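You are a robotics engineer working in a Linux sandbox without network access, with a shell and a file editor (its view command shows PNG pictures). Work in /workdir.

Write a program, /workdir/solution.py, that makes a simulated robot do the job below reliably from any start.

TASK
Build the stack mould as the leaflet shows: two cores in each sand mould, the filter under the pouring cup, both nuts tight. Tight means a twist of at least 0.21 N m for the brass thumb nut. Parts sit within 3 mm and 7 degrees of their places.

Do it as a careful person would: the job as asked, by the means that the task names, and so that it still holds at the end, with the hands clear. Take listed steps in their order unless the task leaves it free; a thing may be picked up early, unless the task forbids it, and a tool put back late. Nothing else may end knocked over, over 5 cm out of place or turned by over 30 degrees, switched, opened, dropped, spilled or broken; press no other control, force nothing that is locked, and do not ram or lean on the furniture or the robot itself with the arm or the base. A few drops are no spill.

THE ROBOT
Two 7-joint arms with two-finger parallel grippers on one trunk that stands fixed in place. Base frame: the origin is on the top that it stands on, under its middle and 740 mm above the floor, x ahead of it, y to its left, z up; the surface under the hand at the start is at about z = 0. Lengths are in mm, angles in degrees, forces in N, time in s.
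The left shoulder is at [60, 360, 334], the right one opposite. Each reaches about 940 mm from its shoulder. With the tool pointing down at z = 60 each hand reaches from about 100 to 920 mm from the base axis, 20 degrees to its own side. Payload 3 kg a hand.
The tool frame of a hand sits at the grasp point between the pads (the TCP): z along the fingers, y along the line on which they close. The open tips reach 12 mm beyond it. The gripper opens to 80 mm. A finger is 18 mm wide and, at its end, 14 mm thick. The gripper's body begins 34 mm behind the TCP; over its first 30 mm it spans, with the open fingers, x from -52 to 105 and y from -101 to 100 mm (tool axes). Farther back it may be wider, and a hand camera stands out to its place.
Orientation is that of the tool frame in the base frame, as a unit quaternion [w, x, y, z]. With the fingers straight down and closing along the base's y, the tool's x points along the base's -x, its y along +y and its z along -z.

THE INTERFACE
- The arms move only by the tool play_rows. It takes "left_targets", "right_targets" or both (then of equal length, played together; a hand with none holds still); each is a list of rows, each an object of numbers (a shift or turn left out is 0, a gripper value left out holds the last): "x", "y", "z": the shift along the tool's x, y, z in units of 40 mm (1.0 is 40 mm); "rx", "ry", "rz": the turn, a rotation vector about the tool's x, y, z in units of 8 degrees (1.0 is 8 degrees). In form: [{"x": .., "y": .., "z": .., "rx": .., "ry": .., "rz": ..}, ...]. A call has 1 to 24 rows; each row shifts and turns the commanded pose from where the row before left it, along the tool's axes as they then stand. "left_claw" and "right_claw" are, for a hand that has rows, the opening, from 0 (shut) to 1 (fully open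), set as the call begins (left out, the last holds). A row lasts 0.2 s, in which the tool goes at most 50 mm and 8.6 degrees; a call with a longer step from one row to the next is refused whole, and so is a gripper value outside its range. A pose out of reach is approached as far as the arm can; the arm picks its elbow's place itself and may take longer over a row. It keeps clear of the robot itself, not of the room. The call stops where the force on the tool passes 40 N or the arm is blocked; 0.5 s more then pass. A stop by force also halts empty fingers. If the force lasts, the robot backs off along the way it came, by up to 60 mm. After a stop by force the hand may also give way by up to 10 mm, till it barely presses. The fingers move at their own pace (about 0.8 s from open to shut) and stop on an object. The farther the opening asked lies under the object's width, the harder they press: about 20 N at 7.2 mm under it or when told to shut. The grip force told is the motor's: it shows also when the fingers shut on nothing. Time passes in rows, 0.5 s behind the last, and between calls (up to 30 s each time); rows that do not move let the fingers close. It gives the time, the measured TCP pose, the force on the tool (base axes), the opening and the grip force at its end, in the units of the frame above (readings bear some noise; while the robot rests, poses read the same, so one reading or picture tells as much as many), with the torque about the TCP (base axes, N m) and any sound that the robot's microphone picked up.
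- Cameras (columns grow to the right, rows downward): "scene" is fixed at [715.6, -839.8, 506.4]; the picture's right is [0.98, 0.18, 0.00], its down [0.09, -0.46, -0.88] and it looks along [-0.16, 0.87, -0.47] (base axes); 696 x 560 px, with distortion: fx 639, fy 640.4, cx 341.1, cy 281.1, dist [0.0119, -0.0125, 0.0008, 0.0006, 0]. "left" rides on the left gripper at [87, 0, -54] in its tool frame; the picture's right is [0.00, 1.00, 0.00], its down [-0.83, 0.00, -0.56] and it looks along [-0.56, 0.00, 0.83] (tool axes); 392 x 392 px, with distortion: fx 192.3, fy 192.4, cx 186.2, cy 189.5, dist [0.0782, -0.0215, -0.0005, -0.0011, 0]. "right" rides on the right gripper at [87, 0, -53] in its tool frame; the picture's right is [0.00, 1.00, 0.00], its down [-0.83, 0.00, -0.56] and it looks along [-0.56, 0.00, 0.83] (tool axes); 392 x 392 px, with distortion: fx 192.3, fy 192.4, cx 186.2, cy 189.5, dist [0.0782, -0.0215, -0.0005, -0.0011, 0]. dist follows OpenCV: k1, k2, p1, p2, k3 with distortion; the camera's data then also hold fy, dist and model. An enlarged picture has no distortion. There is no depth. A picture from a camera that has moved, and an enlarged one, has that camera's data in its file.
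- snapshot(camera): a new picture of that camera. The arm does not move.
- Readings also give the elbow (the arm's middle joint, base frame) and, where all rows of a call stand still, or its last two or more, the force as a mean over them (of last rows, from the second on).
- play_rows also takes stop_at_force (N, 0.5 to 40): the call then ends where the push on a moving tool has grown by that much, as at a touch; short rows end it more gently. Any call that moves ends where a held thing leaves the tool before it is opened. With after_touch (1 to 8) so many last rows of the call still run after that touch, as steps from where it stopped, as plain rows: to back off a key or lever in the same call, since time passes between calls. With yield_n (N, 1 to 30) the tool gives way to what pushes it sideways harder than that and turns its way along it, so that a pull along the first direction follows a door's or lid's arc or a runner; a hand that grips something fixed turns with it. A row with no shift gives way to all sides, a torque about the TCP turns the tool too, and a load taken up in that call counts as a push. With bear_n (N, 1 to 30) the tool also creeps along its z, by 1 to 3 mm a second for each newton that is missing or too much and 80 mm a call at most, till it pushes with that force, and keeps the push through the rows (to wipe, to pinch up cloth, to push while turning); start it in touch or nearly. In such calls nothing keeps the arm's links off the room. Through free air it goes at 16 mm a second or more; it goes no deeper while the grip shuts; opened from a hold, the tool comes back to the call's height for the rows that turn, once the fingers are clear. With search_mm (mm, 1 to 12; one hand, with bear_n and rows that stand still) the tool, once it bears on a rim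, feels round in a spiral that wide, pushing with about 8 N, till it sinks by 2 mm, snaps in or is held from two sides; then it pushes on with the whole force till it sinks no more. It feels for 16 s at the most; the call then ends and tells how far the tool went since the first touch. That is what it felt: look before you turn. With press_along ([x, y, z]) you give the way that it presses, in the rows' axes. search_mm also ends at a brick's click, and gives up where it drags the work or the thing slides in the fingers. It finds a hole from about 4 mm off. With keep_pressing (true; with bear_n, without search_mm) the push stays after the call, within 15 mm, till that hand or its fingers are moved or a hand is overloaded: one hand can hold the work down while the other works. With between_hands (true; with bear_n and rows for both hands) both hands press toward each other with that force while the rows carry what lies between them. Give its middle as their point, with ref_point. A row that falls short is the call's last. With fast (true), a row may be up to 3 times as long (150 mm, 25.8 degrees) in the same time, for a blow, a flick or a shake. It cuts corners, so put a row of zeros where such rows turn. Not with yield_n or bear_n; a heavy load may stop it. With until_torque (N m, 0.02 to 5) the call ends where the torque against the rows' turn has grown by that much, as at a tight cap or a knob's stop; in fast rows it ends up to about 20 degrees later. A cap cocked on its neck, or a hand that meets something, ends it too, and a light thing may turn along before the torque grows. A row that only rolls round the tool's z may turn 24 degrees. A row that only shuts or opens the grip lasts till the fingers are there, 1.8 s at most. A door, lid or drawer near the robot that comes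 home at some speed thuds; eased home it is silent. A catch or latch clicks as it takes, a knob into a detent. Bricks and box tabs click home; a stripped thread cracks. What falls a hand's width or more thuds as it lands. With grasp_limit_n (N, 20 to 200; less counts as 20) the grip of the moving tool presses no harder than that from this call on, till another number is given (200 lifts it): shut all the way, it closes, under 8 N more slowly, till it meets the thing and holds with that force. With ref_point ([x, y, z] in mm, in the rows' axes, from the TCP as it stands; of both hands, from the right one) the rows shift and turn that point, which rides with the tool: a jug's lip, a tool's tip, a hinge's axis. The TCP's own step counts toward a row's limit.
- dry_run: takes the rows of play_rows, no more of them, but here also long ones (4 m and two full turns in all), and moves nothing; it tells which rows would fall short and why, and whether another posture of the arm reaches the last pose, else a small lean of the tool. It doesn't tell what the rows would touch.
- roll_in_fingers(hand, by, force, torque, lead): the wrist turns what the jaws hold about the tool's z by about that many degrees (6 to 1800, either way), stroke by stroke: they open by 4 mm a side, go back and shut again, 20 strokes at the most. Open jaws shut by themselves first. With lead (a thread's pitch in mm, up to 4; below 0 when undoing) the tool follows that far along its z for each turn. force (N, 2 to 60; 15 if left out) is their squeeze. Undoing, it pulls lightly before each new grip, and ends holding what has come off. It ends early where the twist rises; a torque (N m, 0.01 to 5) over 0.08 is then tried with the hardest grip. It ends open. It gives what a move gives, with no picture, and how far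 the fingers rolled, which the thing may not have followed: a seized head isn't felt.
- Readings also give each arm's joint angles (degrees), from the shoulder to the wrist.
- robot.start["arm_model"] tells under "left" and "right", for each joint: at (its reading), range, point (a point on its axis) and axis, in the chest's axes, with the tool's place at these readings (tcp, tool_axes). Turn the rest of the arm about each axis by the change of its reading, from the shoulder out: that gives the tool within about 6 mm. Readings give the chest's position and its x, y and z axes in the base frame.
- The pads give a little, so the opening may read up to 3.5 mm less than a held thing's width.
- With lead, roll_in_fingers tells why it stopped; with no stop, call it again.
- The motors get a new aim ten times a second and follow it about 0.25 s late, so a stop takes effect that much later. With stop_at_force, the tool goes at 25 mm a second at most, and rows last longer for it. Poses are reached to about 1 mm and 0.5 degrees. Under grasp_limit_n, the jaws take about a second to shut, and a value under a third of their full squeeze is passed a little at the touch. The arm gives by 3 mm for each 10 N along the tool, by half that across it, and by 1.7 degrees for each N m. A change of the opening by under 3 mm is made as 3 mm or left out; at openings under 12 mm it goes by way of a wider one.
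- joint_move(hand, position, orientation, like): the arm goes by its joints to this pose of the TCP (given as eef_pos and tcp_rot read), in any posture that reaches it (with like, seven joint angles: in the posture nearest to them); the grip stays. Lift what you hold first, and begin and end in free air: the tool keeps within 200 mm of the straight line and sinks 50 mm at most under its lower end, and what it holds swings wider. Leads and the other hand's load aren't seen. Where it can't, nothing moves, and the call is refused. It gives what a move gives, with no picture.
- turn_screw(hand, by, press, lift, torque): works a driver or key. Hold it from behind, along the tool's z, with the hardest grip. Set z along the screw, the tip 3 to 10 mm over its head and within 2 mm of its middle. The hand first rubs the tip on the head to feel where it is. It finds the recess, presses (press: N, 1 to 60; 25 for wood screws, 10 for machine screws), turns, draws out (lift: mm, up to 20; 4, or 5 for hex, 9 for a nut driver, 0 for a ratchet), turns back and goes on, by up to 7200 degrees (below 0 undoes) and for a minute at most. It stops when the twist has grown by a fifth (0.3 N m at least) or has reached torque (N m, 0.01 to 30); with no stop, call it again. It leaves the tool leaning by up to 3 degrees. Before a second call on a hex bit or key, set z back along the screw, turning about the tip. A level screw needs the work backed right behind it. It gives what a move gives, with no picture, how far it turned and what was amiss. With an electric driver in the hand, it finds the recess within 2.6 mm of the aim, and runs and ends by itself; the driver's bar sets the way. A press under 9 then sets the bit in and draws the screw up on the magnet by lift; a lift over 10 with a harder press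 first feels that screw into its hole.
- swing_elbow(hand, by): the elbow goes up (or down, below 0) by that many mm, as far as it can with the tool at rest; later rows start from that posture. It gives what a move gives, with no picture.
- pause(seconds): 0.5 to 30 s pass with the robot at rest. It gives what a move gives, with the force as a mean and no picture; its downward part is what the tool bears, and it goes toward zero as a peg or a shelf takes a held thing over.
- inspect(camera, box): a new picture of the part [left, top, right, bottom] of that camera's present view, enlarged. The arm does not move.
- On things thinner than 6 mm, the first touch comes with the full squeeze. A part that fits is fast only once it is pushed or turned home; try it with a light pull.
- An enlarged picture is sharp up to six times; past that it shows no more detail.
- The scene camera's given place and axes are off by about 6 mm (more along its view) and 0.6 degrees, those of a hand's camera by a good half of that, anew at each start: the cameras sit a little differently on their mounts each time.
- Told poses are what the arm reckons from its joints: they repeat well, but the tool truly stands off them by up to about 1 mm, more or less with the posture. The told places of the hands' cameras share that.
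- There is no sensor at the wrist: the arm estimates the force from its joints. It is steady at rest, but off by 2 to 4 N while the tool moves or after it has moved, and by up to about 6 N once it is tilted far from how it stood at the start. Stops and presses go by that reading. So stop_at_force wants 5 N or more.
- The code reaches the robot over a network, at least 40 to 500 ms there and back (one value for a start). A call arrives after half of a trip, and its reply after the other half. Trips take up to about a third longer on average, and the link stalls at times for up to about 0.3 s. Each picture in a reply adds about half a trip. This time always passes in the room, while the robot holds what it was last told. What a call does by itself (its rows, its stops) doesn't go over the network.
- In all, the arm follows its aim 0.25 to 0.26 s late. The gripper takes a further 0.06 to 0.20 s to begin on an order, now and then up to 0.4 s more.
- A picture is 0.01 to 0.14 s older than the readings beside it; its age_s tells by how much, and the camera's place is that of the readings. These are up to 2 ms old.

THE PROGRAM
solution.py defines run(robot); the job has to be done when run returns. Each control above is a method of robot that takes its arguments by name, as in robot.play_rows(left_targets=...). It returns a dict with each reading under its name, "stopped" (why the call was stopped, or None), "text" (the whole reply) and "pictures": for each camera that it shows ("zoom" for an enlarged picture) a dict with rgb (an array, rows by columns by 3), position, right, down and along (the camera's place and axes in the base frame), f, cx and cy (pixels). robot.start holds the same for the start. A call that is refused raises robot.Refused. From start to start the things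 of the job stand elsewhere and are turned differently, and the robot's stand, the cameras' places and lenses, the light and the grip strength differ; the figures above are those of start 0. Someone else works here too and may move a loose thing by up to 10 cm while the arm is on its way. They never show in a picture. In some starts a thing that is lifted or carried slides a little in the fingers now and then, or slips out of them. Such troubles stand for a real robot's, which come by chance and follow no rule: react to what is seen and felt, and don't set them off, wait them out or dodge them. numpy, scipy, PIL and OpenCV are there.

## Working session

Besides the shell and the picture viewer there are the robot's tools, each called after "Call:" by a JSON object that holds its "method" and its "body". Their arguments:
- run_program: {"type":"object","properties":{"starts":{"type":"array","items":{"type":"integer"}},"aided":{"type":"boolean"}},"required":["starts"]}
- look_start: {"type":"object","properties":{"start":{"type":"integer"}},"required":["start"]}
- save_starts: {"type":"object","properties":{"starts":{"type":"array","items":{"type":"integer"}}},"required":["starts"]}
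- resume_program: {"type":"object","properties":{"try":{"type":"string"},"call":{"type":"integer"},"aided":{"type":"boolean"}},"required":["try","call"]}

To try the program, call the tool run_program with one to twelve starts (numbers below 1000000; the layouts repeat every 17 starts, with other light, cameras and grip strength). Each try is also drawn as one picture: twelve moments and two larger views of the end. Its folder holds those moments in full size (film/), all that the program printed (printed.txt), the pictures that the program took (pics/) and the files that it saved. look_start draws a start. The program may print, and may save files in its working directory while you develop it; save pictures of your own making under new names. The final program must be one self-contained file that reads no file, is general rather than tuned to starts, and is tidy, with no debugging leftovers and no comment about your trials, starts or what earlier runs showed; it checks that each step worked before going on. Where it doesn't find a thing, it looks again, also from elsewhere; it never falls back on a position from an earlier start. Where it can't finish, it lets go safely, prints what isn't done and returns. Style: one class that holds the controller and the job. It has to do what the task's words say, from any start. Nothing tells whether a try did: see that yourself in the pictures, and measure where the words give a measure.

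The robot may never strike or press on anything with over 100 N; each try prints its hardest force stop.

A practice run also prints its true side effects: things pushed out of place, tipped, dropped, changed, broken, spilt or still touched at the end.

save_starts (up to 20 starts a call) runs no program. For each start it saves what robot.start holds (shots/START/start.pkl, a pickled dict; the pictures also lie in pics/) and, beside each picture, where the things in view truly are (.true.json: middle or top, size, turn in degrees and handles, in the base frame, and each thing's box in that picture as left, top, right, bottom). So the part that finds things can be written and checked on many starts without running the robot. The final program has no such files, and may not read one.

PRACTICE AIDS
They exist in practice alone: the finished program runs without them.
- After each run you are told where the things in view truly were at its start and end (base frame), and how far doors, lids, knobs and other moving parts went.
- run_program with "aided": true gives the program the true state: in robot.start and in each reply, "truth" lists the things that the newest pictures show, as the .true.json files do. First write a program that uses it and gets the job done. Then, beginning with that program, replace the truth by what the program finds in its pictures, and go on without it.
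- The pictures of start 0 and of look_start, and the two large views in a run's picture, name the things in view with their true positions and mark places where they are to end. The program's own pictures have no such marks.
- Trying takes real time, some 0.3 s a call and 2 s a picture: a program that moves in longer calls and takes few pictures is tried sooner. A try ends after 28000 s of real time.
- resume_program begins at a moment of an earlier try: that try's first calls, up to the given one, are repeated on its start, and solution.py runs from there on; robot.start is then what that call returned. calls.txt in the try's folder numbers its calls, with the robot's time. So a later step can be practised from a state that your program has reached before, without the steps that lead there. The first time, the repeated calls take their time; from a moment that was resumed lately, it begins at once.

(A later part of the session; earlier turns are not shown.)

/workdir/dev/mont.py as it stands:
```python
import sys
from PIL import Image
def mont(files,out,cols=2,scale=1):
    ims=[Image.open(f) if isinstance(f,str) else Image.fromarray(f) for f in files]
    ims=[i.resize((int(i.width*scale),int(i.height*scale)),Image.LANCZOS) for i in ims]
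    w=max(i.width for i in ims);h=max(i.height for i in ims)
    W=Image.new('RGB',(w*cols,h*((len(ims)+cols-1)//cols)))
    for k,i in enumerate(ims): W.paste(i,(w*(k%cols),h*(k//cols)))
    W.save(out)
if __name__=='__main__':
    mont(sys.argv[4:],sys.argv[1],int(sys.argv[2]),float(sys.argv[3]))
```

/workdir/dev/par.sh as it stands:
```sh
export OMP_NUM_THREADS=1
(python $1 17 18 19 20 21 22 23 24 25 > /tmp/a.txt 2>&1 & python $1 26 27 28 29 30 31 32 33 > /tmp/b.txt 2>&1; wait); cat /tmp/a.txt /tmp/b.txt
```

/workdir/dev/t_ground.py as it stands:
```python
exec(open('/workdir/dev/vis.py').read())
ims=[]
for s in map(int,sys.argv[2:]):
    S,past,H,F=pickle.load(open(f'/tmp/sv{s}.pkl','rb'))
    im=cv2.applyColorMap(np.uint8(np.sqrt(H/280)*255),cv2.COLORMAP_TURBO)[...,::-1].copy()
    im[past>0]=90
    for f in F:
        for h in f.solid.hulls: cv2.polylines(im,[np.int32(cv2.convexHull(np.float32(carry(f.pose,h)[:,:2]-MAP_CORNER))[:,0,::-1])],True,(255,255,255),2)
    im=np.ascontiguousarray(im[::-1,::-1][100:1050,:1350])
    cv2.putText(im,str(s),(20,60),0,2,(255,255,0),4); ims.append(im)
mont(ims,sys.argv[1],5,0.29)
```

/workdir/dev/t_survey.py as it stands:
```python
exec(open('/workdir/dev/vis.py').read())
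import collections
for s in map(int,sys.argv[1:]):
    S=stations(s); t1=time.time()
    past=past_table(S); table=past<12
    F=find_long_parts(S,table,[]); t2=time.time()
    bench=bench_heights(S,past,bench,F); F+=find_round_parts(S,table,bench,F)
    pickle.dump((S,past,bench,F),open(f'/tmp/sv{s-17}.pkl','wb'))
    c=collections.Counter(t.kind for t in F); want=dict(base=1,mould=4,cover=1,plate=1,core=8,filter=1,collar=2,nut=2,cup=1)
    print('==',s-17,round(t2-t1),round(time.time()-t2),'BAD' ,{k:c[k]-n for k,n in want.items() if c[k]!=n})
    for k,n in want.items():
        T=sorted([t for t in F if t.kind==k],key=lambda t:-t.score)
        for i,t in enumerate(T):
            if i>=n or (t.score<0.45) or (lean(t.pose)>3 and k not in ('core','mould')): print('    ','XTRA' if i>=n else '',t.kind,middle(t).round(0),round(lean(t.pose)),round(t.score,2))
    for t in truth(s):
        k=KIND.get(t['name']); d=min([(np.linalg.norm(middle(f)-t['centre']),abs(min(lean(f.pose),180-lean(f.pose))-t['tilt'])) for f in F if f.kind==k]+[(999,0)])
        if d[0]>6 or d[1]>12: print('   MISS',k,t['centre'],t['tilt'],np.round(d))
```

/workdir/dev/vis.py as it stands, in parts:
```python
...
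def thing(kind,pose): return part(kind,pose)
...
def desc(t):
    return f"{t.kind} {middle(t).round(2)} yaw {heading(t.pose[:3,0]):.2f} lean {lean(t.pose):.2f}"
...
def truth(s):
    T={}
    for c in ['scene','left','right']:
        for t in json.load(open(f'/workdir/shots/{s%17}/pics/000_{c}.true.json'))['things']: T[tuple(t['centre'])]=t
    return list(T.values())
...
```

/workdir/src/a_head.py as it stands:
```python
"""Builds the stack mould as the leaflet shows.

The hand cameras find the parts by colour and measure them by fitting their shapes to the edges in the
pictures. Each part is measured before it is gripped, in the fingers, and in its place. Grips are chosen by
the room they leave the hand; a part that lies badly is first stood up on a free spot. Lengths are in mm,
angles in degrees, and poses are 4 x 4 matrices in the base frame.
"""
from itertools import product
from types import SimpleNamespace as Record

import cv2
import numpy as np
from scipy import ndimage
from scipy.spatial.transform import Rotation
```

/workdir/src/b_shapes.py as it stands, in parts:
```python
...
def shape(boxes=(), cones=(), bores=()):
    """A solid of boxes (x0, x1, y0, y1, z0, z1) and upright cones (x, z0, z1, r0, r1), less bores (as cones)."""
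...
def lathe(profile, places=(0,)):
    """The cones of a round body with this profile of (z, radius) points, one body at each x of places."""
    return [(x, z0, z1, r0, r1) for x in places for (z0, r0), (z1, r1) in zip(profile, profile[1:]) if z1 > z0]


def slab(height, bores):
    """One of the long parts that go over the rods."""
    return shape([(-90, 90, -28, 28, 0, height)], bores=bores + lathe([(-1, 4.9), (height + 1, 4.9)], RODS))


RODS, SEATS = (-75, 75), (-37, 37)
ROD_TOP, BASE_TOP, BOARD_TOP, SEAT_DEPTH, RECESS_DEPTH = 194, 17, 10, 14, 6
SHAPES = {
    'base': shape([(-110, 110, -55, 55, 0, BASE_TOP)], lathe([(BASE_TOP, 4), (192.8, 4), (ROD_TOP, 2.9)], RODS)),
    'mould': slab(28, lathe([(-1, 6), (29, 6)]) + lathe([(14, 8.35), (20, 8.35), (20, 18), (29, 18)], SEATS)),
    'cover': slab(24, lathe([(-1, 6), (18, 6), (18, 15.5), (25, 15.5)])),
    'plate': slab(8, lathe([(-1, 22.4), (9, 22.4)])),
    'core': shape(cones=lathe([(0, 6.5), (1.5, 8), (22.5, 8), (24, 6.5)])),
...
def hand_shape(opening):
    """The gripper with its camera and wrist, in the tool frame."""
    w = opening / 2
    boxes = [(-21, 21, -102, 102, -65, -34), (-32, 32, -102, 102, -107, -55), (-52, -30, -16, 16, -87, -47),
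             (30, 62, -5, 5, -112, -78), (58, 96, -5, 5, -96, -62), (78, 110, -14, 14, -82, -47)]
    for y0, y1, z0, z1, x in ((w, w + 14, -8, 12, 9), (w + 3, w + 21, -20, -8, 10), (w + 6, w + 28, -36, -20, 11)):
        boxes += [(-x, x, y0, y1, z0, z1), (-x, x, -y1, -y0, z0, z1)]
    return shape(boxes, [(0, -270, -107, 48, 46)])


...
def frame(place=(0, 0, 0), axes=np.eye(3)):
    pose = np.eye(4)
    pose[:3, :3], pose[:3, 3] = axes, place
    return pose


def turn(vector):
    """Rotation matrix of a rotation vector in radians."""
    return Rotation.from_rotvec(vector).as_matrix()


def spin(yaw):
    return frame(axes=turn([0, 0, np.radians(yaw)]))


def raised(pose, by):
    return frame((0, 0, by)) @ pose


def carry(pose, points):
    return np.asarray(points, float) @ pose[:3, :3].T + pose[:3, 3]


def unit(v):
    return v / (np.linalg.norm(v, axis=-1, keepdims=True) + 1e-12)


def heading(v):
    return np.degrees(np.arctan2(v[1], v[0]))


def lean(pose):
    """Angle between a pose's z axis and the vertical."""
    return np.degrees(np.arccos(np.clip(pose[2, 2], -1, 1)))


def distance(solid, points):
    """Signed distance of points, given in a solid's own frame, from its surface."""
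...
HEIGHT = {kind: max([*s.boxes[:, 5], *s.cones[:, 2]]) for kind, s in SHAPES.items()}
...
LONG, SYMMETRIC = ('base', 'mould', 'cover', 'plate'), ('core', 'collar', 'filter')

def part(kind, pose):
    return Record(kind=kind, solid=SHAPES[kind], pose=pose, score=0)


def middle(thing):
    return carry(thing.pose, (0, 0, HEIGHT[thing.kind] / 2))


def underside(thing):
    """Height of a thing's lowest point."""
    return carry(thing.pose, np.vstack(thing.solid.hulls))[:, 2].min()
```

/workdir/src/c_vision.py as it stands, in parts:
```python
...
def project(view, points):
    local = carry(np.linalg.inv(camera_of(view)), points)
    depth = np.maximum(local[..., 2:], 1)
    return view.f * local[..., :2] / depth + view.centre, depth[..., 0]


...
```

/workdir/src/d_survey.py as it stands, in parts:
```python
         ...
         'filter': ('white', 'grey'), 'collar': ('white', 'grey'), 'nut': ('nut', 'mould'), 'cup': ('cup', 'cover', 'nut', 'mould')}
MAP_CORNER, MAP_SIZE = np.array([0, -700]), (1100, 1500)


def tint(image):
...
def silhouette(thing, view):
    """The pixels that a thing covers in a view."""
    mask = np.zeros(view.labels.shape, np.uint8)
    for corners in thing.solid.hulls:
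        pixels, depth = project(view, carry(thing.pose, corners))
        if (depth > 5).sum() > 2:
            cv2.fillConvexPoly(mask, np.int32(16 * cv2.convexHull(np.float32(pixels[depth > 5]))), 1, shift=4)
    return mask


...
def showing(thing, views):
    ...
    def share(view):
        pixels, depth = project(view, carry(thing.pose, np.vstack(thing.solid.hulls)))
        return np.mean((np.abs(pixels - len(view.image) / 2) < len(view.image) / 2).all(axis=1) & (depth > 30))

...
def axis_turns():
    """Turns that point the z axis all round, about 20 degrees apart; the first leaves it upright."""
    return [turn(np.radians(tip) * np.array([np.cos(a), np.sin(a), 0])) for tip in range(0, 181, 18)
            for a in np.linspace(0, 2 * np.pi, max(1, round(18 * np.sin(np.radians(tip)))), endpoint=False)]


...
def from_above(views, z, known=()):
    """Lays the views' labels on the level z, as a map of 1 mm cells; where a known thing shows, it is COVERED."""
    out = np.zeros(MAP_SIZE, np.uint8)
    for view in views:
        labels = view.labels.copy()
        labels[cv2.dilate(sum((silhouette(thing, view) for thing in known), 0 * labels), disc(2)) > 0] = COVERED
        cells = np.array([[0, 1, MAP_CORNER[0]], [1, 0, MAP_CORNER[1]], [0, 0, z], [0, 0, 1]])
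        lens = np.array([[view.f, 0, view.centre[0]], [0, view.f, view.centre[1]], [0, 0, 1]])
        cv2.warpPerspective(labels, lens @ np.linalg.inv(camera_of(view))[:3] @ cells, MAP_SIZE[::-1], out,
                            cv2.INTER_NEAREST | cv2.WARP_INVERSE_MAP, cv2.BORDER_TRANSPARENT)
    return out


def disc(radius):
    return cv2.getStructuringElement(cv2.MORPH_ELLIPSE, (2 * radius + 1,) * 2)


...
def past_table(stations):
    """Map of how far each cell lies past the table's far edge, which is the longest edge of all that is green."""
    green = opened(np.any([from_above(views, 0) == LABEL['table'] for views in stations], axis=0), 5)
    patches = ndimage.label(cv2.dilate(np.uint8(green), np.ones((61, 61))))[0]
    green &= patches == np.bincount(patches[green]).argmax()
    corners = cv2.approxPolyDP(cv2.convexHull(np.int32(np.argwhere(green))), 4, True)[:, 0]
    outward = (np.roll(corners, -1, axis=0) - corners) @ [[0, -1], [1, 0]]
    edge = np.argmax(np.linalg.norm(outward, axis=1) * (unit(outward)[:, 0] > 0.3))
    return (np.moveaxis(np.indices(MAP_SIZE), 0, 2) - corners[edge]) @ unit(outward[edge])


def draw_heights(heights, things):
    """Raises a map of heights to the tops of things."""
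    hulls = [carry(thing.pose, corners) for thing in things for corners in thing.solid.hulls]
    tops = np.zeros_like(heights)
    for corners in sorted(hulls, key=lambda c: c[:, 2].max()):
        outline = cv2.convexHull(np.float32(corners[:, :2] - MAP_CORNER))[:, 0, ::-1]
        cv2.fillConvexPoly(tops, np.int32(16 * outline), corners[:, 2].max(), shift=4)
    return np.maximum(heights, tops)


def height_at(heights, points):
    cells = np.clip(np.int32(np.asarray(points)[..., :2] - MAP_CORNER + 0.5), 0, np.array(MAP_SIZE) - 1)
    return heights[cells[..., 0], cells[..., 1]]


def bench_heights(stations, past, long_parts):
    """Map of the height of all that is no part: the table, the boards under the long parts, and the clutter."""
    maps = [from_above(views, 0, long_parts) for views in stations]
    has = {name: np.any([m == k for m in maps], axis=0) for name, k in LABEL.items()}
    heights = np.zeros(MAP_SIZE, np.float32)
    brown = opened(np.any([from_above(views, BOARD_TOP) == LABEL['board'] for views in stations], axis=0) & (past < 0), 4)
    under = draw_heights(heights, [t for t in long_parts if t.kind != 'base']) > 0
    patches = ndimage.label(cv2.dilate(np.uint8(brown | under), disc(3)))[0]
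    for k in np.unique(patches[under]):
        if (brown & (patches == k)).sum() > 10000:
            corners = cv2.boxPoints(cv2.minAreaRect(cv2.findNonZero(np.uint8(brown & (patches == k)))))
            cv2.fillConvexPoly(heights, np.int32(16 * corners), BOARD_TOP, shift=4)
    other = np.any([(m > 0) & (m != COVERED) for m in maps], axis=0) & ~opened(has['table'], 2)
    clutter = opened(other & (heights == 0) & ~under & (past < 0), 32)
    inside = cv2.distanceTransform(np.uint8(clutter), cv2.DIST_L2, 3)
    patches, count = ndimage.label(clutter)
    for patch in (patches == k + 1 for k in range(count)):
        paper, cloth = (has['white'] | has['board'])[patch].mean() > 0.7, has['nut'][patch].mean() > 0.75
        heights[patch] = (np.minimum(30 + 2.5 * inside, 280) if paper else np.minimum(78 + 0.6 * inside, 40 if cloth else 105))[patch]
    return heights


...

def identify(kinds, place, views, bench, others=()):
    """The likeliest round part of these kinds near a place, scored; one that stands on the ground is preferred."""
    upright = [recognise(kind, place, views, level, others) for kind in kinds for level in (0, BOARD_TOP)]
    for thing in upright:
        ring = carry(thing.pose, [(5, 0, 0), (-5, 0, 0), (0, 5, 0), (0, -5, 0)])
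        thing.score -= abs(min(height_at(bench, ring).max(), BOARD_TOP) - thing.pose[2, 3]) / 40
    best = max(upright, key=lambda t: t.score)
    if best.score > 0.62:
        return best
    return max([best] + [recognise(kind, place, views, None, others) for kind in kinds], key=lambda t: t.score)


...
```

View /tmp/m.png

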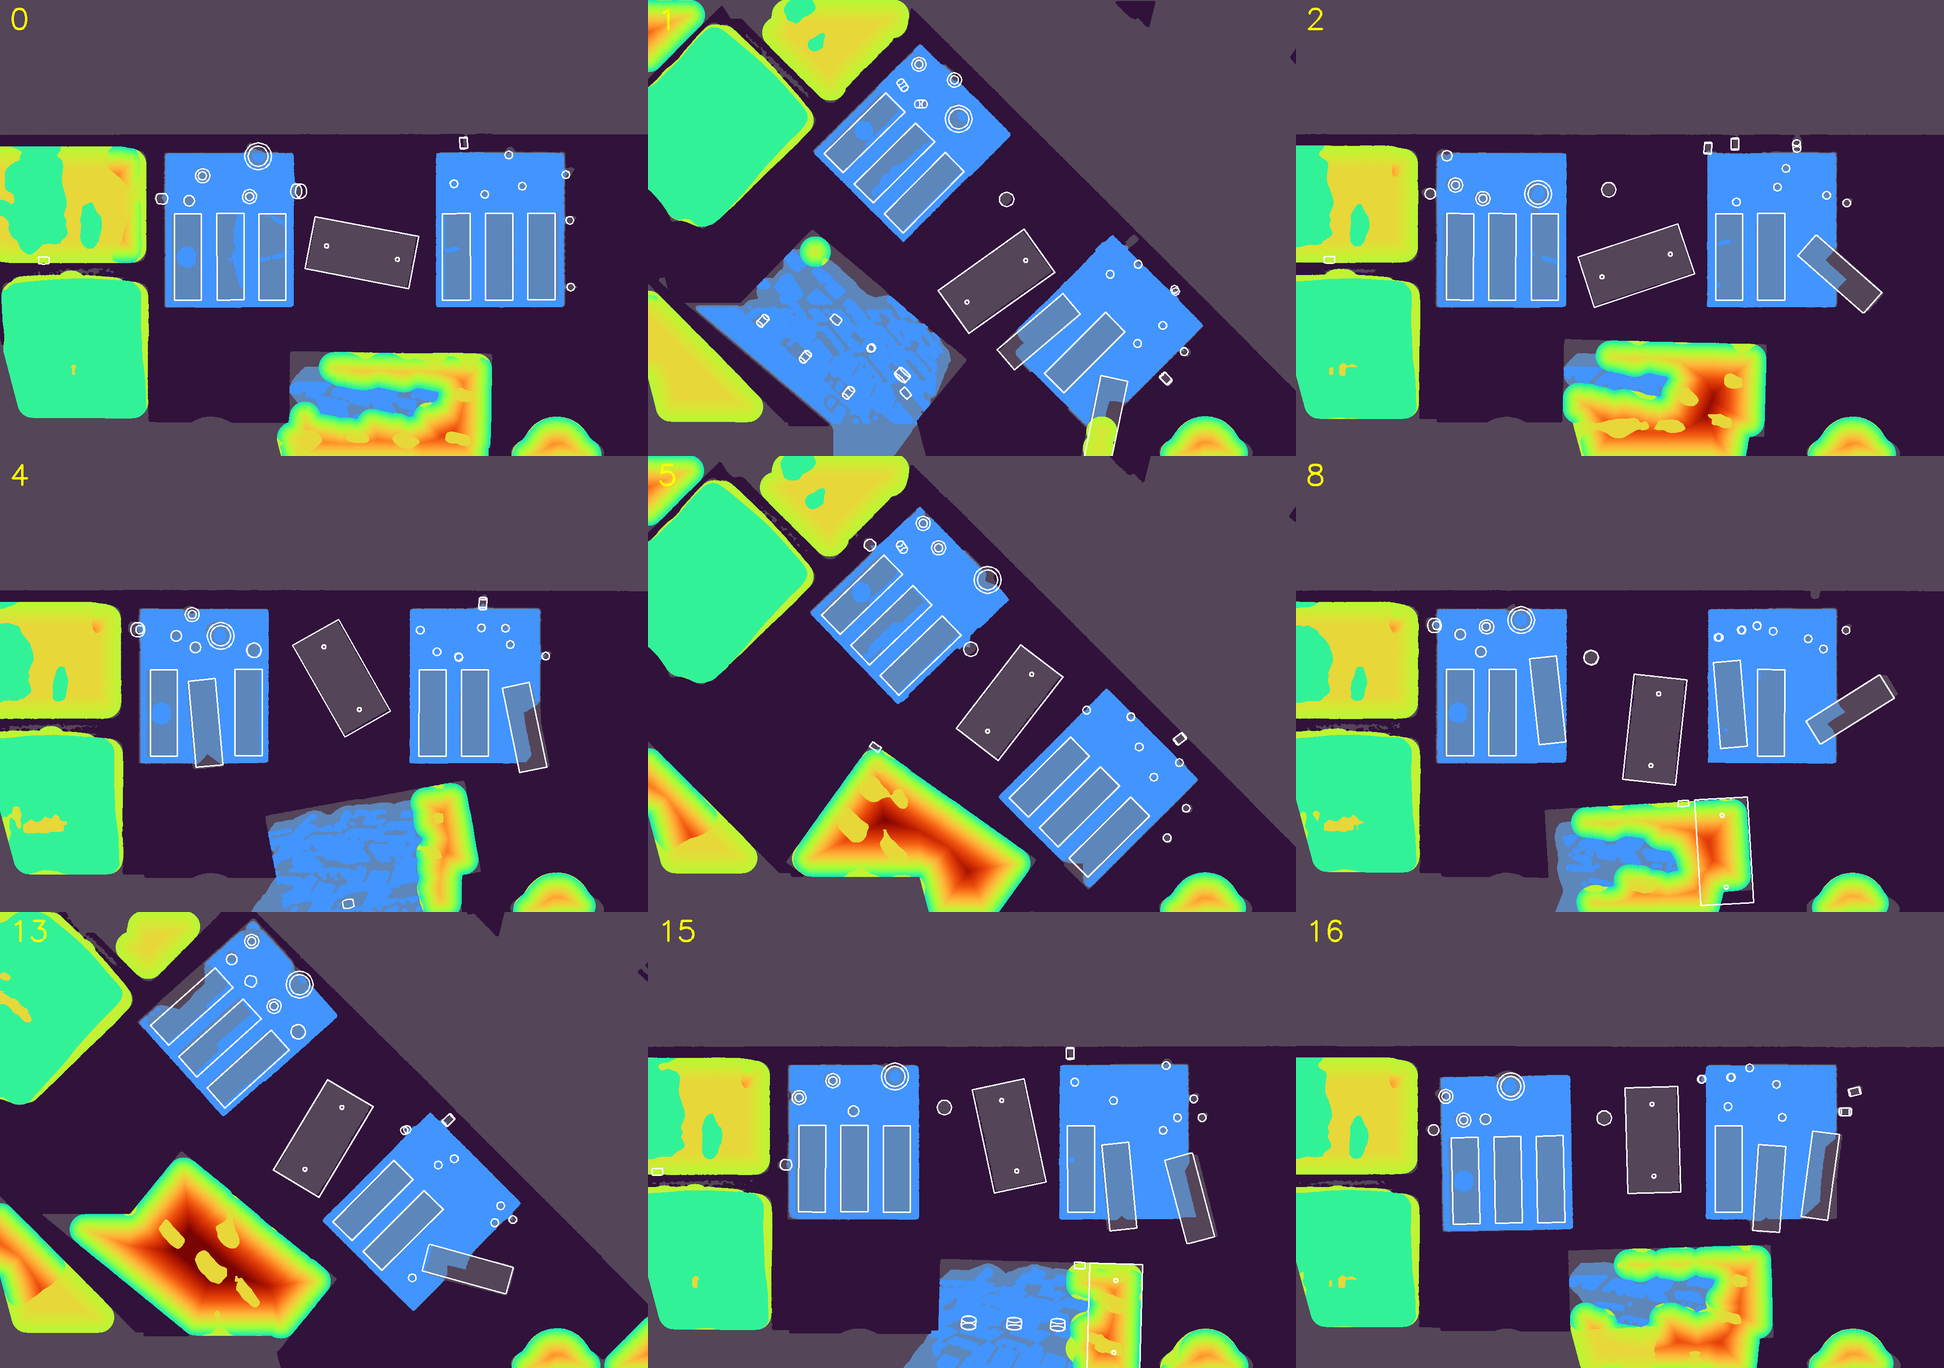

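```bash
cd /workdir; sed -i 's/bench_heights(S,past,bench,F)/bench_heights(S,past,F)/' dev/t_survey.py; time sh dev/par.sh dev/t_survey.py; python dev/t_ground.py /tmp/m.png $(seq 0 16)
```

```text
== 0 10 7 BAD {}
      filter [602. 178.  17.] 37 0.58
      collar [586. 463.  11.] 40 0.72
      nut [634. 378.  17.] 7 0.59
   MISS core [638.0, -383.0, 12.0] 0 [11.  0.]
== 1 8 24 BAD {'core': 1, 'filter': 2, 'collar': -1}
     XTRA core [ 395. -298.   14.] 14 0.47
     XTRA filter [ 499. -209.    1.] 84 0.49
     XTRA filter [405. 326.  14.] 91 0.36
      collar [339. 724.  20.] 59 0.42
      nut [833. 162.  21.] 5 0.67
   MISS core [210.0, -278.0, 8.0] 90 [12.  3.]
   MISS core [497.0, -210.0, 8.0] 90 [52. 89.]
   MISS core [392.0, -299.0, 12.0] 0 [ 3. 14.]
   MISS collar [783.0, 228.0, 16.0] 0 [666.  59.]
== 2 11 11 BAD {}
      collar [676. 487.  18.] 22 0.61
   MISS core [698.0, -243.0, 8.0] 90 [12. 51.]
== 3 10 9 BAD {'collar': 1}
     XTRA collar [271. -72.  21.] 83 0.4
      nut [616. 430.  20.] 13 0.53
      nut [630. 363.  20.] 3 0.53
== 4 10 12 BAD {}
      nut [638. 512.  14.] 37 0.61
   MISS core [694.0, -206.0, 8.0] 90 [12. 17.]
== 5 10 18 BAD {'core': 1, 'filter': 1}
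     XTRA core [ 411. -308.   10.] 89 0.52
     XTRA filter [390. 326.  12.] 90 0.37
      collar [814. 338.  12.] 51 0.48
      collar [260. 138.  14.] 94 0.37
== 6 11 17 BAD {'collar': 1}
     XTRA collar [456. 713.  28.] 72 0.4
      nut [648. 366.  19.] 6 0.63
== 7 15 13 BAD {}
== 8 11 15 BAD {}
      core [ 706. -281.   21.] 35 0.4
      nut [647. 510.  11.] 40 0.63
   MISS core [714.0, -280.0, 8.0] 90 [15. 55.]
== 9 7 8 BAD {'core': 1}
     XTRA core [784. 229.  23.] 49 0.56
      collar [387. 301.  20.] 91 0.52
   MISS core [174.0, -254.0, 8.0] 90 [12. 50.]
== 10 12 14 BAD {}
      nut [648. 414.  20.] 3 0.58
   MISS core [714.0, -255.0, 8.0] 90 [14. 50.]
== 11 11 15 BAD {}
      collar [484. 569.   8.] 7 0.59
== 12 14 10 BAD {'collar': 1}
      collar [609. 504.  20.] 24 0.61
     XTRA collar [255. -53.  13.] 95 0.4
== 13 10 20 BAD {'filter': 1}
     XTRA filter [379. 281.  20.] 83 0.39
      collar [856. 277.  24.] 46 0.53
      nut [804. 229.  21.] 5 0.55
   MISS core [547.0, -47.0, 12.0] 0 [ 2. 14.]
== 14 7 13 BAD {}
      collar [816. 279.  24.] 50 0.55
      collar [822. 209.  23.] 50 0.54
      nut [716. 176.  19.] 4 0.53
   MISS core [205.0, -253.0, 12.0] 0 [ 8. 13.]
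   MISS core [149.0, -216.0, 8.0] 90 [12. 34.]
== 15 11 11 BAD {}
      core [705. -80.  10.] 92 0.42
      collar [473. 512.  12.] 44 0.52
== 16 14 17 BAD {}
   MISS core [584.0, -343.0, 8.0] 90 [ 2. 16.]
real	3m51.599s
user	6m55.702s
sys	0m2.458s
```

View /tmp/m.png

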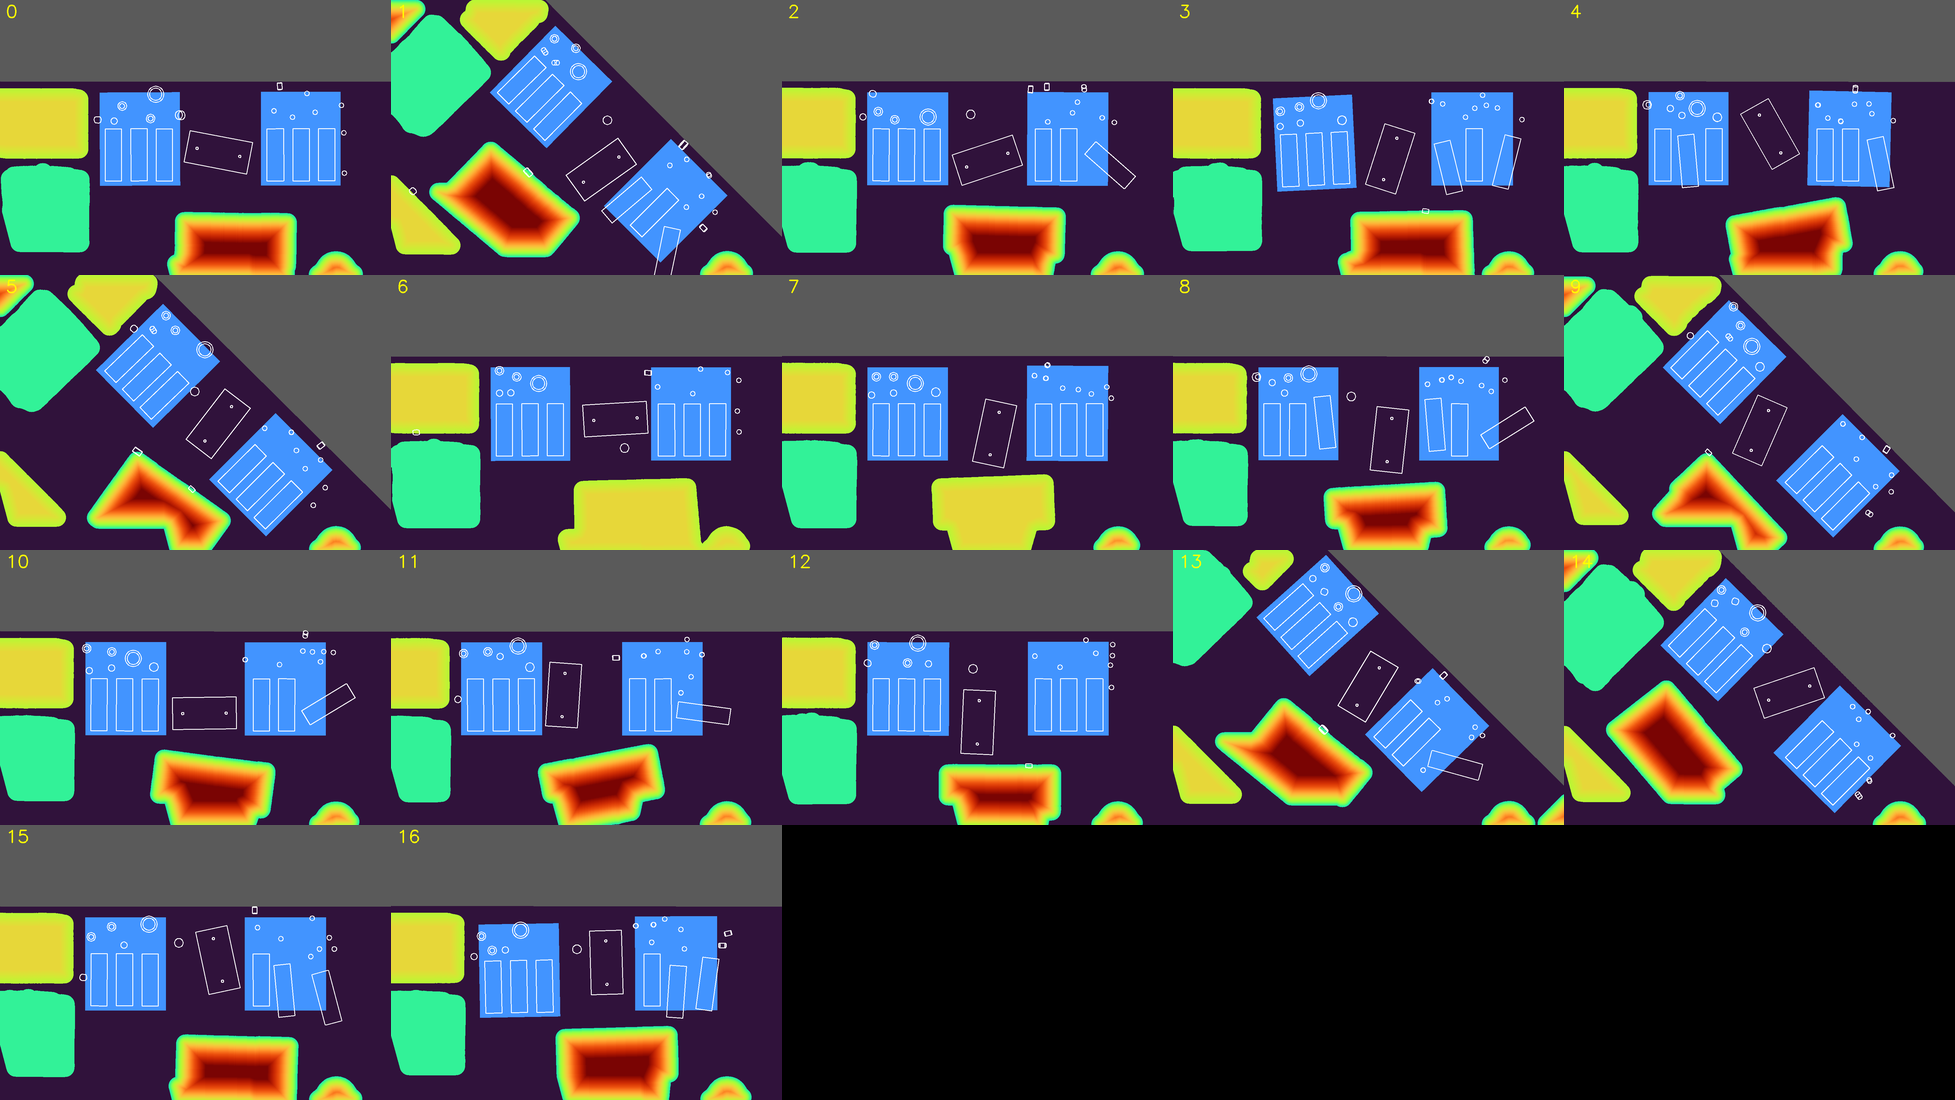

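```bash
cd /workdir; python - <<'EOF'
s=open('src/d_survey.py').read()
a=s.index("        paper, cloth = "); b=s.index("    return heights\n\n\ndef sightings")
s=s[:a]+'''        if (has['nut'] | has['cup'])[patch].mean() < 0.1:
            heights[patch] = np.minimum(60 + 2.2 * inside[patch], LEAFLET_TOP)
        else:
            heights[patch] = np.minimum(BIN_RIM + 0.6 * inside[patch], PILE_TOP if has['nut'][patch].mean() > 0.75 else BIN_TOP)
'''+s[b:]
s=s.replace("MAP_CORNER, MAP_SIZE = np.array([0, -700]), (1100, 1500)\n","MAP_CORNER, MAP_SIZE = np.array([0, -700]), (1100, 1500)\nLEAFLET_TOP, BIN_RIM, BIN_TOP, PILE_TOP = 280, 77, 105, 40\n")
s=s.replace('''def identify(kinds, place, views, bench, others=()):
    """The likeliest round part of these kinds near a place, scored; one that stands on the ground is preferred."""''','''def identify(kinds, place, views, bench, others=(), enough=0.62):
    """The likeliest round part of these kinds near a place; tipped poses are tried unless an upright one scores enough."""''')
s=s.replace("if best.score > 0.62:","if best.score > enough:")
open('src/d_survey.py','w').write(s)
s=open('src/b_shapes.py').read()
s=s.replace("""    'mould': slab(28,""","""    'tips': shape(cones=lathe([(164, 4), (192.8, 4), (ROD_TOP, 2.9)], RODS)),
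    'mould': slab(28,""")
s=s.replace("(30, 62, -5, 5, -112, -78), (58, 96, -5, 5, -96, -62), (78, 110, -14, 14, -82, -47)]","(30, 62, -5, 5, -112, -78), (58, 96, -5, 5, -96, -62), (76, 110, -14, 14, -83, -55),\n             (88, 104, -14, 14, -55, -47)]")
s=s.replace('''def raised(pose, by):''','''def pitch(tilt):
    return frame(axes=turn([0, np.radians(tilt), 0]))


def raised(pose, by):''')
s=s.replace('''def underside(thing):
    """Height of a thing's lowest point."""
    return carry(thing.pose, np.vstack(thing.solid.hulls))[:, 2].min()
''','''def corners(thing):
    return carry(thing.pose, np.vstack(thing.solid.hulls))


def underside(thing):
    return corners(thing)[:, 2].min()
''')
s=s.replace("return Record(kind=kind, solid=SHAPES[kind], pose=pose, score=0)","return Thing(kind, SHAPES[kind], pose)")
s=s.replace('''def part(kind, pose):
    return Thing(kind, SHAPES[kind], pose)''','''def part(kind, pose):
    return Record(kind=kind, solid=SHAPES[kind], pose=pose, score=0, studied=False)''')
open('src/b_shapes.py','w').write(s)
s=open('src/d_survey.py').read()
s=s.replace("project(view, carry(thing.pose, np.vstack(thing.solid.hulls)))","project(view, corners(thing))")
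s=s.replace("""    for corners in thing.solid.hulls:
        pixels, depth = project(view, carry(thing.pose, corners))""","""    for hull in thing.solid.hulls:
        pixels, depth = project(view, carry(thing.pose, hull))""")
s=s.replace("""    hulls = [carry(thing.pose, corners) for thing in things for corners in thing.solid.hulls]
    tops = np.zeros_like(heights)
    for corners in sorted(hulls, key=lambda c: c[:, 2].max()):
        outline = cv2.convexHull(np.float32(corners[:, :2] - MAP_CORNER))[:, 0, ::-1]
        cv2.fillConvexPoly(tops, np.int32(16 * outline), corners[:, 2].max(), shift=4)""","""    hulls = [carry(thing.pose, hull) for thing in things for hull in thing.solid.hulls]
    tops = np.zeros_like(heights)
    for hull in sorted(hulls, key=lambda h: h[:, 2].max()):
        outline = cv2.convexHull(np.float32(hull[:, :2] - MAP_CORNER))[:, 0, ::-1]
        cv2.fillConvexPoly(tops, np.int32(16 * outline), hull[:, 2].max(), shift=4)""")
s=s.replace("""            corners = cv2.boxPoints(cv2.minAreaRect(cv2.findNonZero(np.uint8(brown & (patches == k)))))
            cv2.fillConvexPoly(heights, np.int32(16 * corners), BOARD_TOP, shift=4)""","""            outline = cv2.boxPoints(cv2.minAreaRect(cv2.findNonZero(np.uint8(brown & (patches == k)))))
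            cv2.fillConvexPoly(heights, np.int32(16 * outline), BOARD_TOP, shift=4)""")
s=s.replace("""    corners = cv2.approxPolyDP(cv2.convexHull(np.int32(np.argwhere(green))), 4, True)[:, 0]
    outward = (np.roll(corners, -1, axis=0) - corners) @ [[0, -1], [1, 0]]""","""    outline = cv2.approxPolyDP(cv2.convexHull(np.int32(np.argwhere(green))), 4, True)[:, 0]
    outward = (np.roll(outline, -1, axis=0) - outline) @ [[0, -1], [1, 0]]""").replace("- corners[edge]) @","- outline[edge]) @")
open('src/d_survey.py','w').write(s)
s=open('src/a_head.py').read()
s=s.replace("from itertools import product\n","from functools import lru_cache\nfrom itertools import product\n").replace("from scipy import ndimage\n","from numpy.linalg import inv, norm\nfrom scipy import ndimage\n")
open('src/a_head.py','w').write(s)
import glob
for f in glob.glob('src/[b-d]_*.py'):
    s=open(f).read().replace('np.linalg.inv(','inv(').replace('np.linalg.norm(','norm('); open(f,'w').write(s)
EOF
cat > src/e_plan.py <<'EOF'


# -------------------------------------------------------------------------------------------- planning

SIDE = {'right': -1, 'left': 1}
SHOULDER = {hand: np.array([60, 360 * side, 334]) for hand, side in SIDE.items()}
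UPPER_ARM, FOREARM, WRIST_BACK, WRIST_OFFSET = 327, 393, 207, 88
DOWN = frame(axes=np.diag([-1.0, 1, -1]))
MARGINS = (1, 3, 5, 7, 11, 17)

# How each kind is held: the width between the pads, their opening round it, and the squeeze. For round parts
# also how far down the finger tips may go in its place, the height of its waist, and how far it may lean and
# still settle upright.
GRIPS = {
    'mould': Record(width=12.4, opening=25, squeeze=200),
    'cover': Record(width=56, opening=70, squeeze=200),
    'plate': Record(width=56, opening=70, squeeze=200),
    'core': Record(width=16, opening=28, squeeze=20, floor=15.5, waist=16, lean=20),
    'filter': Record(width=30, opening=43, squeeze=20, floor=8, waist=11, lean=35),
    'collar': Record(width=22, opening=34, squeeze=20, floor=2, waist=8, lean=35),
    'nut': Record(width=29, opening=42, squeeze=20, floor=3, waist=11, lean=30),
    'cup': Record(width=56, opening=70, squeeze=20, floor=38, waist=46, lean=15),
}


@lru_cache
def hand_points(opening):
    """Points on the faces of the fingers and on those of the rest of the hand, in the tool frame."""
    solid, fingers, body = hand_shape(opening), [], []
    for box in solid.boxes:
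        group, step = (fingers, 4) if box[5] > -30 else (body, 8)
        group += product(*[np.linspace(a, b, int((b - a) / step) + 2) for a, b in box.reshape(3, 2)])
    (_, z0, z1, radius, _), = solid.cones
    body += [(radius * np.cos(a), radius * np.sin(a), z) for a in np.radians(range(0, 360, 10)) for z in np.arange(z1, z0, -12)]
    return [np.float32(points[distance(solid, points) > -0.5]) for points in (np.array(fingers), np.array(body))]


def yaw_of(hand, poses):
    """The tool's turn about the vertical, and how far that is from the middle of the wrist's range."""
    neutral = heading((poses[..., :3, 3] - SHOULDER[hand]).T) - 45 * SIDE[hand]
    twist = (heading(poses[..., :3, 1].T) - 90 - neutral + 180) % 360 - 180
    return neutral + twist, twist


def posture(hand, poses):
    """Points on the underside of the forearm for tool poses, and how hard each pose is for the arm (inf: too hard)."""
    along, shoulder = poses[:, :3, 2], SHOULDER[hand]
    back, elbow = poses[:, :3, 3] - WRIST_BACK * along, shoulder
    for _ in range(2):
        offset = unit(np.cross(along, np.cross(elbow - back, along)))
        wrist = back + WRIST_OFFSET * offset
        span, way = norm(wrist - shoulder, axis=1, keepdims=True), unit(wrist - shoulder)
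        foot = np.clip((span ** 2 + UPPER_ARM ** 2 - FOREARM ** 2) / (2 * span), -UPPER_ARM, UPPER_ARM)
        elbow = shoulder + foot * way + np.sqrt(UPPER_ARM ** 2 - foot ** 2) * unit((0, 0, 1) - way * way[:, 2:])
    roll = np.degrees(np.arctan2(-(offset * poses[:, :3, 1]).sum(axis=1), (offset * poses[:, :3, 0]).sum(axis=1)))
    twist = np.maximum(np.abs(yaw_of(hand, poses)[1]), np.abs((180 - roll + 45 * SIDE[hand]) % 360 - 180))
    near = norm((wrist - shoulder)[:, :2], axis=1)
    strain = (twist / 140) ** 4 + np.exp((span[:, 0] - 705) / 12) + np.exp((200 - near) / 35)
    strain[(twist > 150) | (span[:, 0] > 714) | (near < 130) | (poses[:, 1, 3] * SIDE[hand] < -250)] = np.inf
    bowl = 58 * np.array([axes[:, 2] for axes in axis_turns() if axes[2, 2] < 0.01])
    joints = [wrist - 40 * offset] + [wrist + k * unit(elbow - wrist) for k in (0, 70, 140, 210)]
    return np.concatenate([joint[:, None] + bowl for joint in joints], axis=1), strain


def widened(heights):
    """A map of heights, widened by each of the MARGINS."""
    maps = [heights]
    for radius in np.diff([0, *MARGINS]):
        maps.append(cv2.dilate(maps[-1], disc(int(radius))))
    return maps[1:]


def lack(heights, poses, points):
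    """How far each pose has to rise for its points to be over a map of heights."""
    points = points @ np.float32(poses[:, :3, :3].transpose(0, 2, 1)) + np.float32(poses[:, None, :3, 3])
    return (height_at(heights, points) - points[..., 2]).max(axis=1)


def lift_needed(hand, poses, opening, room, level):
    """How far each tool pose has to rise to keep the margin of a level; the fingers may come nearer."""
    fingers, body = hand_points(opening)
    forearm = posture(hand, poses)[0]
    arm = np.maximum(lack(room[level], poses, body), (height_at(room[max(level, 3)], forearm) - forearm[..., 2]).max(axis=1))
    return np.maximum(arm + MARGINS[level], lack(room[max(level - 1, 0)], poses, fingers) + 0.5)


def cost(hand, poses, opening, room):
    """How bad each tool pose is, by the arm's strain, the hand's slant and the room round it; inf rules it out."""
    slant, roll = np.degrees(np.arccos(np.clip(-poses[:, 2, 2], -1, 1))), np.abs(poses[:, 2, 1])
    costs = np.where((slant < 56) & (roll < 0.35), posture(hand, poses)[1] + (slant / 45) ** 2 + (roll / 0.2) ** 2, np.inf)
    live, margins = np.flatnonzero(np.isfinite(costs)), np.full(len(poses), 1e-9)
    for level in range(1, len(MARGINS)):
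        if len(live):
            live = live[lift_needed(hand, poses[live], opening, room, level) <= 0]
            margins[live] = MARGINS[level]
    return np.where(margins > 1, costs + 12 / margins, np.inf)


def between(hand, start, goal, step, swing=8.0):
    """Tool poses from start to goal, at most step mm and swing degrees apart, turning the way the wrist allows."""
    yaws = [yaw_of(hand, pose)[0] for pose in (start, goal)]
    first, last = [(spin(-yaw) @ pose)[:3, :3] for yaw, pose in zip(yaws, (start, goal))]
    tip, shift = Rotation.from_matrix(last @ first.T).as_rotvec(), goal[:3, 3] - start[:3, 3]
    count = 1 + int(max(norm(shift) / step, norm(np.degrees(tip) + [0, 0, yaws[1] - yaws[0]]) / swing))
    return [frame(start[:3, 3] + k * shift, spin(np.interp(k, (0, 1), yaws))[:3, :3] @ turn(k * tip) @ first)
            for k in np.arange(1, count + 1) / count]


def rows_through(poses):
    """The rows of play_rows that lead from the first pose through the others."""
    steps = [inv(a) @ b for a, b in zip(poses, poses[1:])]
    return [dict(zip(('x', 'y', 'z', 'rx', 'ry', 'rz'),
                     map(float, [*s[:3, 3] / 40, *np.degrees(Rotation.from_matrix(s[:3, :3]).as_rotvec()) / 8]))) for s in steps]


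def pinch(height, tilt):
    """The tool's pose in a round part's frame, when the pads meet it at this height and lean by tilt."""
    return frame((0, 0, height)) @ pitch(tilt) @ DOWN @ frame((0, 0, -5))


def placing_grips(kind):
    """Tool poses in a part's frame with which it can be put in its place, each with a cost of its own."""
    if kind == 'mould':
        return [(frame((-37, y, 34)) @ pitch(12) @ DOWN, 0) for y in (-21.8, 21.8)]
    if kind in LONG:
        height, offsets = (20, (0, 20, -20)) if kind == 'cover' else (13.5, (0, 25, -25, 50, -50, 62, -62))
        return [(frame((x, 0, height + 0.12 * abs(tilt))) @ pitch(tilt) @ DOWN, abs(x) / 40 + abs(tilt) / 30)
                for x, tilt in product(offsets, (-15, 0, 10, 20, 30))]
    tilts = np.radians([0] if kind == 'nut' else [-24, -16, -8, 0, 7, 14, 21, 28, 36, 45])
    return [(pinch(GRIPS[kind].floor + 7 * np.cos(a) + 9 * abs(np.sin(a)), np.degrees(a)), 0) for a in tilts]


def turned(pose, grip, kind):
    """The tool poses that a grip gives on a part, one for each way that the part can be turned and look the same."""
    return np.array([pose @ spin(yaw) @ grip for yaw in range(0, 360, 180 if kind in LONG else 10)])


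def either_end(thing):
    """A part's pose and, if it may go either way up, the same pose reversed."""
    reverse = thing.pose @ frame((0, 0, HEIGHT[thing.kind])) @ pitch(180)
    return [thing.pose, reverse] if thing.kind in SYMMETRIC else [thing.pose]


def direct_plans(hand, thing, goal, room):
    """Ways to take a part straight to the goal, as (cost, hand, part's pose, tool's poses there and at the goal)."""
    opening = GRIPS[thing.kind].opening
    for pose, (grip, extra) in product(either_end(thing), placing_grips(thing.kind)):
        picks, places = turned(pose, grip, thing.kind), turned(goal, grip, thing.kind)
        costs = cost(hand, picks, opening, room)[:, None] + extra
        if np.isfinite(costs).any():
            costs = costs + cost(hand, places, opening, room)
            costs += np.abs(yaw_of(hand, picks)[0][:, None] - yaw_of(hand, places)[0]) / 250
            for i, j in zip(*np.unravel_index(np.argsort(costs, axis=None)[:2], costs.shape)):
                if np.isfinite(costs[i, j]):
                    yield Record(cost=costs[i, j], hand=hand, pose=pose, pick=picks[i], place=places[j], final=True)


def free_spots(hand, near, room, past):
    """Some flat, free places on the bench within easy reach, near a given one."""
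    low, high = cv2.erode(room[-1], np.ones((25, 25))), cv2.dilate(room[-1], np.ones((25, 25)))
    flat = (high == low) & (high <= BOARD_TOP) & (cv2.erode(room[0], np.ones((51, 51))) == high) & (past < -70)
    places = 40 * np.argwhere(flat[::40, ::40]) + MAP_CORNER
    out = norm(places - SHOULDER[hand][:2], axis=1)
    places = places[(out > 330) & (out < 680) & (places[:, 0] > 200) & (np.abs(places[:, 1] - SHOULDER[hand][1]) < 380)]
    places = places[np.argsort(norm(places - near[:2], axis=1))][:24:3]
    return np.c_[places, height_at(high, places)]


def resting_poses(hand, kind, grip, places, room):
    """The best tool pose to set down a round part held with a grip on one of the places, with its cost.

    The part is to settle upright; failing that, it is laid on its side to be taken anew.
    """
    best = (np.inf, None)
    for tilt in [t for t in (0, 8, -8, 14, -14, 20, -20, 28, -28, 35, -35) if abs(t) <= GRIPS[kind].lean] + [90, -90]:
        lying = raised(pitch(tilt), -underside(part(kind, pitch(tilt))))
        if (lying @ grip)[2, 2] < -0.55:
            lying = raised(lying, np.clip(lack(np.zeros(MAP_SIZE, np.uint8), (lying @ grip)[None], hand_points(0)[0])[0] + 1, 0, 3))
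            poses = np.array([frame(place) @ spin(yaw) @ lying @ grip for place in places for yaw in range(0, 360, 30)])
            costs = cost(hand, poses, GRIPS[kind].opening, room) + min(2.5 * (tilt / GRIPS[kind].lean) ** 2, 15)
            best = min(best, (costs.min(), poses[costs.argmin()]), key=lambda option: option[0])
    return best


def staging_plans(hand, thing, room, past):
    """Ways to move a round part that lies badly to a free place."""
    kind, places = thing.kind, free_spots(hand, middle(thing), room, past)
    for pose, tilt in product(either_end(thing), range(-180, 180, 6)) if len(places) else ():
        picks = turned(pose, pinch(GRIPS[kind].waist, tilt), kind)
        picks = picks[(picks[:, 2, 2] < -0.55) & (np.abs(picks[:, 2, 1]) < 0.35)]
        if len(picks):
            lifts = np.clip(lack(room[2], picks, hand_points(GRIPS[kind].opening)[0]) + 1.2, 0, 6)
            picks[:, 2, 3] += lifts
            costs = cost(hand, picks, GRIPS[kind].opening, room) + lifts / 8
            if np.isfinite(costs.min()):
                pick = picks[costs.argmin()]
                extra, place = resting_poses(hand, kind, squared(inv(pose) @ pick), places, room)
                if np.isfinite(extra):
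                    yield Record(cost=costs.min() + extra, hand=hand, pose=pose, pick=pick, place=place, final=False)


def squared(grip):
    """A grip on a round part, turned about the part's axis till the fingers close along the part's y."""
    return spin(90 - heading(grip[:3, 1])) @ grip
EOF
cat > dev/t_plan.py <<'EOF'
exec(open('/workdir/dev/vis.py').read())
STEP={'mould':(0,17),'core':(37,31),'cover':(0,129),'filter':(0,147),'plate':(0,153),'collar':(75,161),'nut':(75,173),'cup':(0,153)}
def info(h,p): return f"{p[:3,3].round()} tw {yaw_of(h,p)[1]:.0f} tilt {np.degrees(np.arcsin(p[2,0])):.0f} roll {np.degrees(np.arcsin(p[2,1])):.0f}"
def layout(s):
    S,past,bench,F=pickle.load(open(f'/tmp/sv{s}.pkl','rb'))
    bench=bench_heights(S,past,[f for f in F if f.kind in LONG])
    want=dict(base=1,mould=4,cover=1,plate=1,core=8,filter=1,collar=2,nut=2,cup=1)
    for f in F:
        if f.kind in ('core','filter') and middle(f)[0]>750 and middle(f)[1]>0: f.kind='collar'; f.solid=SHAPES['collar']; f.pose=frame((*middle(f)[:2],10))
    F=[f for k,n in want.items() for f in sorted([f for f in F if f.kind==k and (height_at(widened(bench)[-1],middle(f))<50)],key=lambda f:-f.score)[:n]]
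    for f in F:
        if f.kind=='core':
            t=min([t for t in truth(s) if t['name']=='white core'],key=lambda t:norm(middle(f)-t['centre']))
            if norm(middle(f)-t['centre'])<20: f.pose=frame(t['centre'])@spin(t['yaw']-90)@pitch(t['tilt'])@frame((0,0,-12))
    return past,bench,F
if __name__=='__main__':
  for s in map(int,sys.argv[1:]):
    s%=17
    past,bench,F=layout(s); base=F[0]; print('==',s); t0=time.time(); out=[]
    done=[base]; left=F[1:]
    for kind in ('mould','core','cover','filter','plate','collar','nut','cup'):
        for t in [f for f in left if f.kind==kind]:
            x,z=STEP[kind]; goal=base.pose@frame((x*(-1)**len(out),0,z))
            room=widened(draw_heights(bench,done+[f for f in left if f is not t]))
            P=sorted([p for h in SIDE for p in direct_plans(h,t,goal,room)],key=lambda p:p.cost)
            if not P and kind not in LONG: P=sorted([p for h in SIDE for p in staging_plans(h,t,room,past)],key=lambda p:p.cost)
            if not P: print('  NONE',desc(t))
            else:
                p=P[0]; out.append((kind,P[:4]))
                if p.cost>4.6 or not p.final: print(f'  {kind} lean {lean(t.pose):.0f} {p.hand[0]} {"" if p.final else "STAGE"} c{p.cost:.1f}',info(p.hand,p.pick),'->',info(p.hand,p.place))
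            if kind!='core': left=[f for f in left if f is not t]
        left=[f for f in left if f.kind!=kind]
        if kind!='core': done.append(part(kind,base.pose@frame((STEP[kind][0],0,STEP[kind][1]))))
    print('  t',round(time.time()-t0)); pickle.dump(out,open(f'/tmp/plan{s}.pkl','wb'))
EOF
python dev/t_plan.py 0 4
```

```text
== 0
  core lean 90 r STAGE c6.8 [ 709. -166.   16.] tw 120 tilt -24 roll 0 -> [ 481. -219.   32.] tw -33 tilt 46 roll 0
  plate lean 1 l  c5.3 [403. 408.  33.] tw 37 tilt 10 roll 1 -> [485. 107. 168.] tw -25 tilt 10 roll 0
  collar lean 40 l STAGE c6.9 [585. 462.  23.] tw -67 tilt 32 roll 9 -> [441. 380.  32.] tw 12 tilt 44 roll 0
  t 14
== 4
  core lean 0 r  c5.1 [ 606. -264.   40.] tw -12 tilt -16 roll 0 -> [569. 105.  61.] tw -18 tilt -16 roll 0
  core lean 0 r  c5.0 [ 583. -338.   30.] tw 22 tilt -16 roll 0 -> [569. 105.  61.] tw -18 tilt -16 roll 0
  core lean 90 r STAGE c7.6 [ 700. -206.   19.] tw 119 tilt -24 roll 0 -> [ 480. -256.   33.] tw 31 tilt 46 roll 0
  plate lean 0 l  c5.0 [440. 459.  37.] tw 31 tilt -15 roll -0 -> [515.  76. 168.] tw 107 tilt -15 roll 0
  nut lean 37 l STAGE c5.1 [638. 511.  27.] tw -54 tilt 29 roll -2 -> [521. 459.  32.] tw -27 tilt 46 roll 0
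  t 13
```

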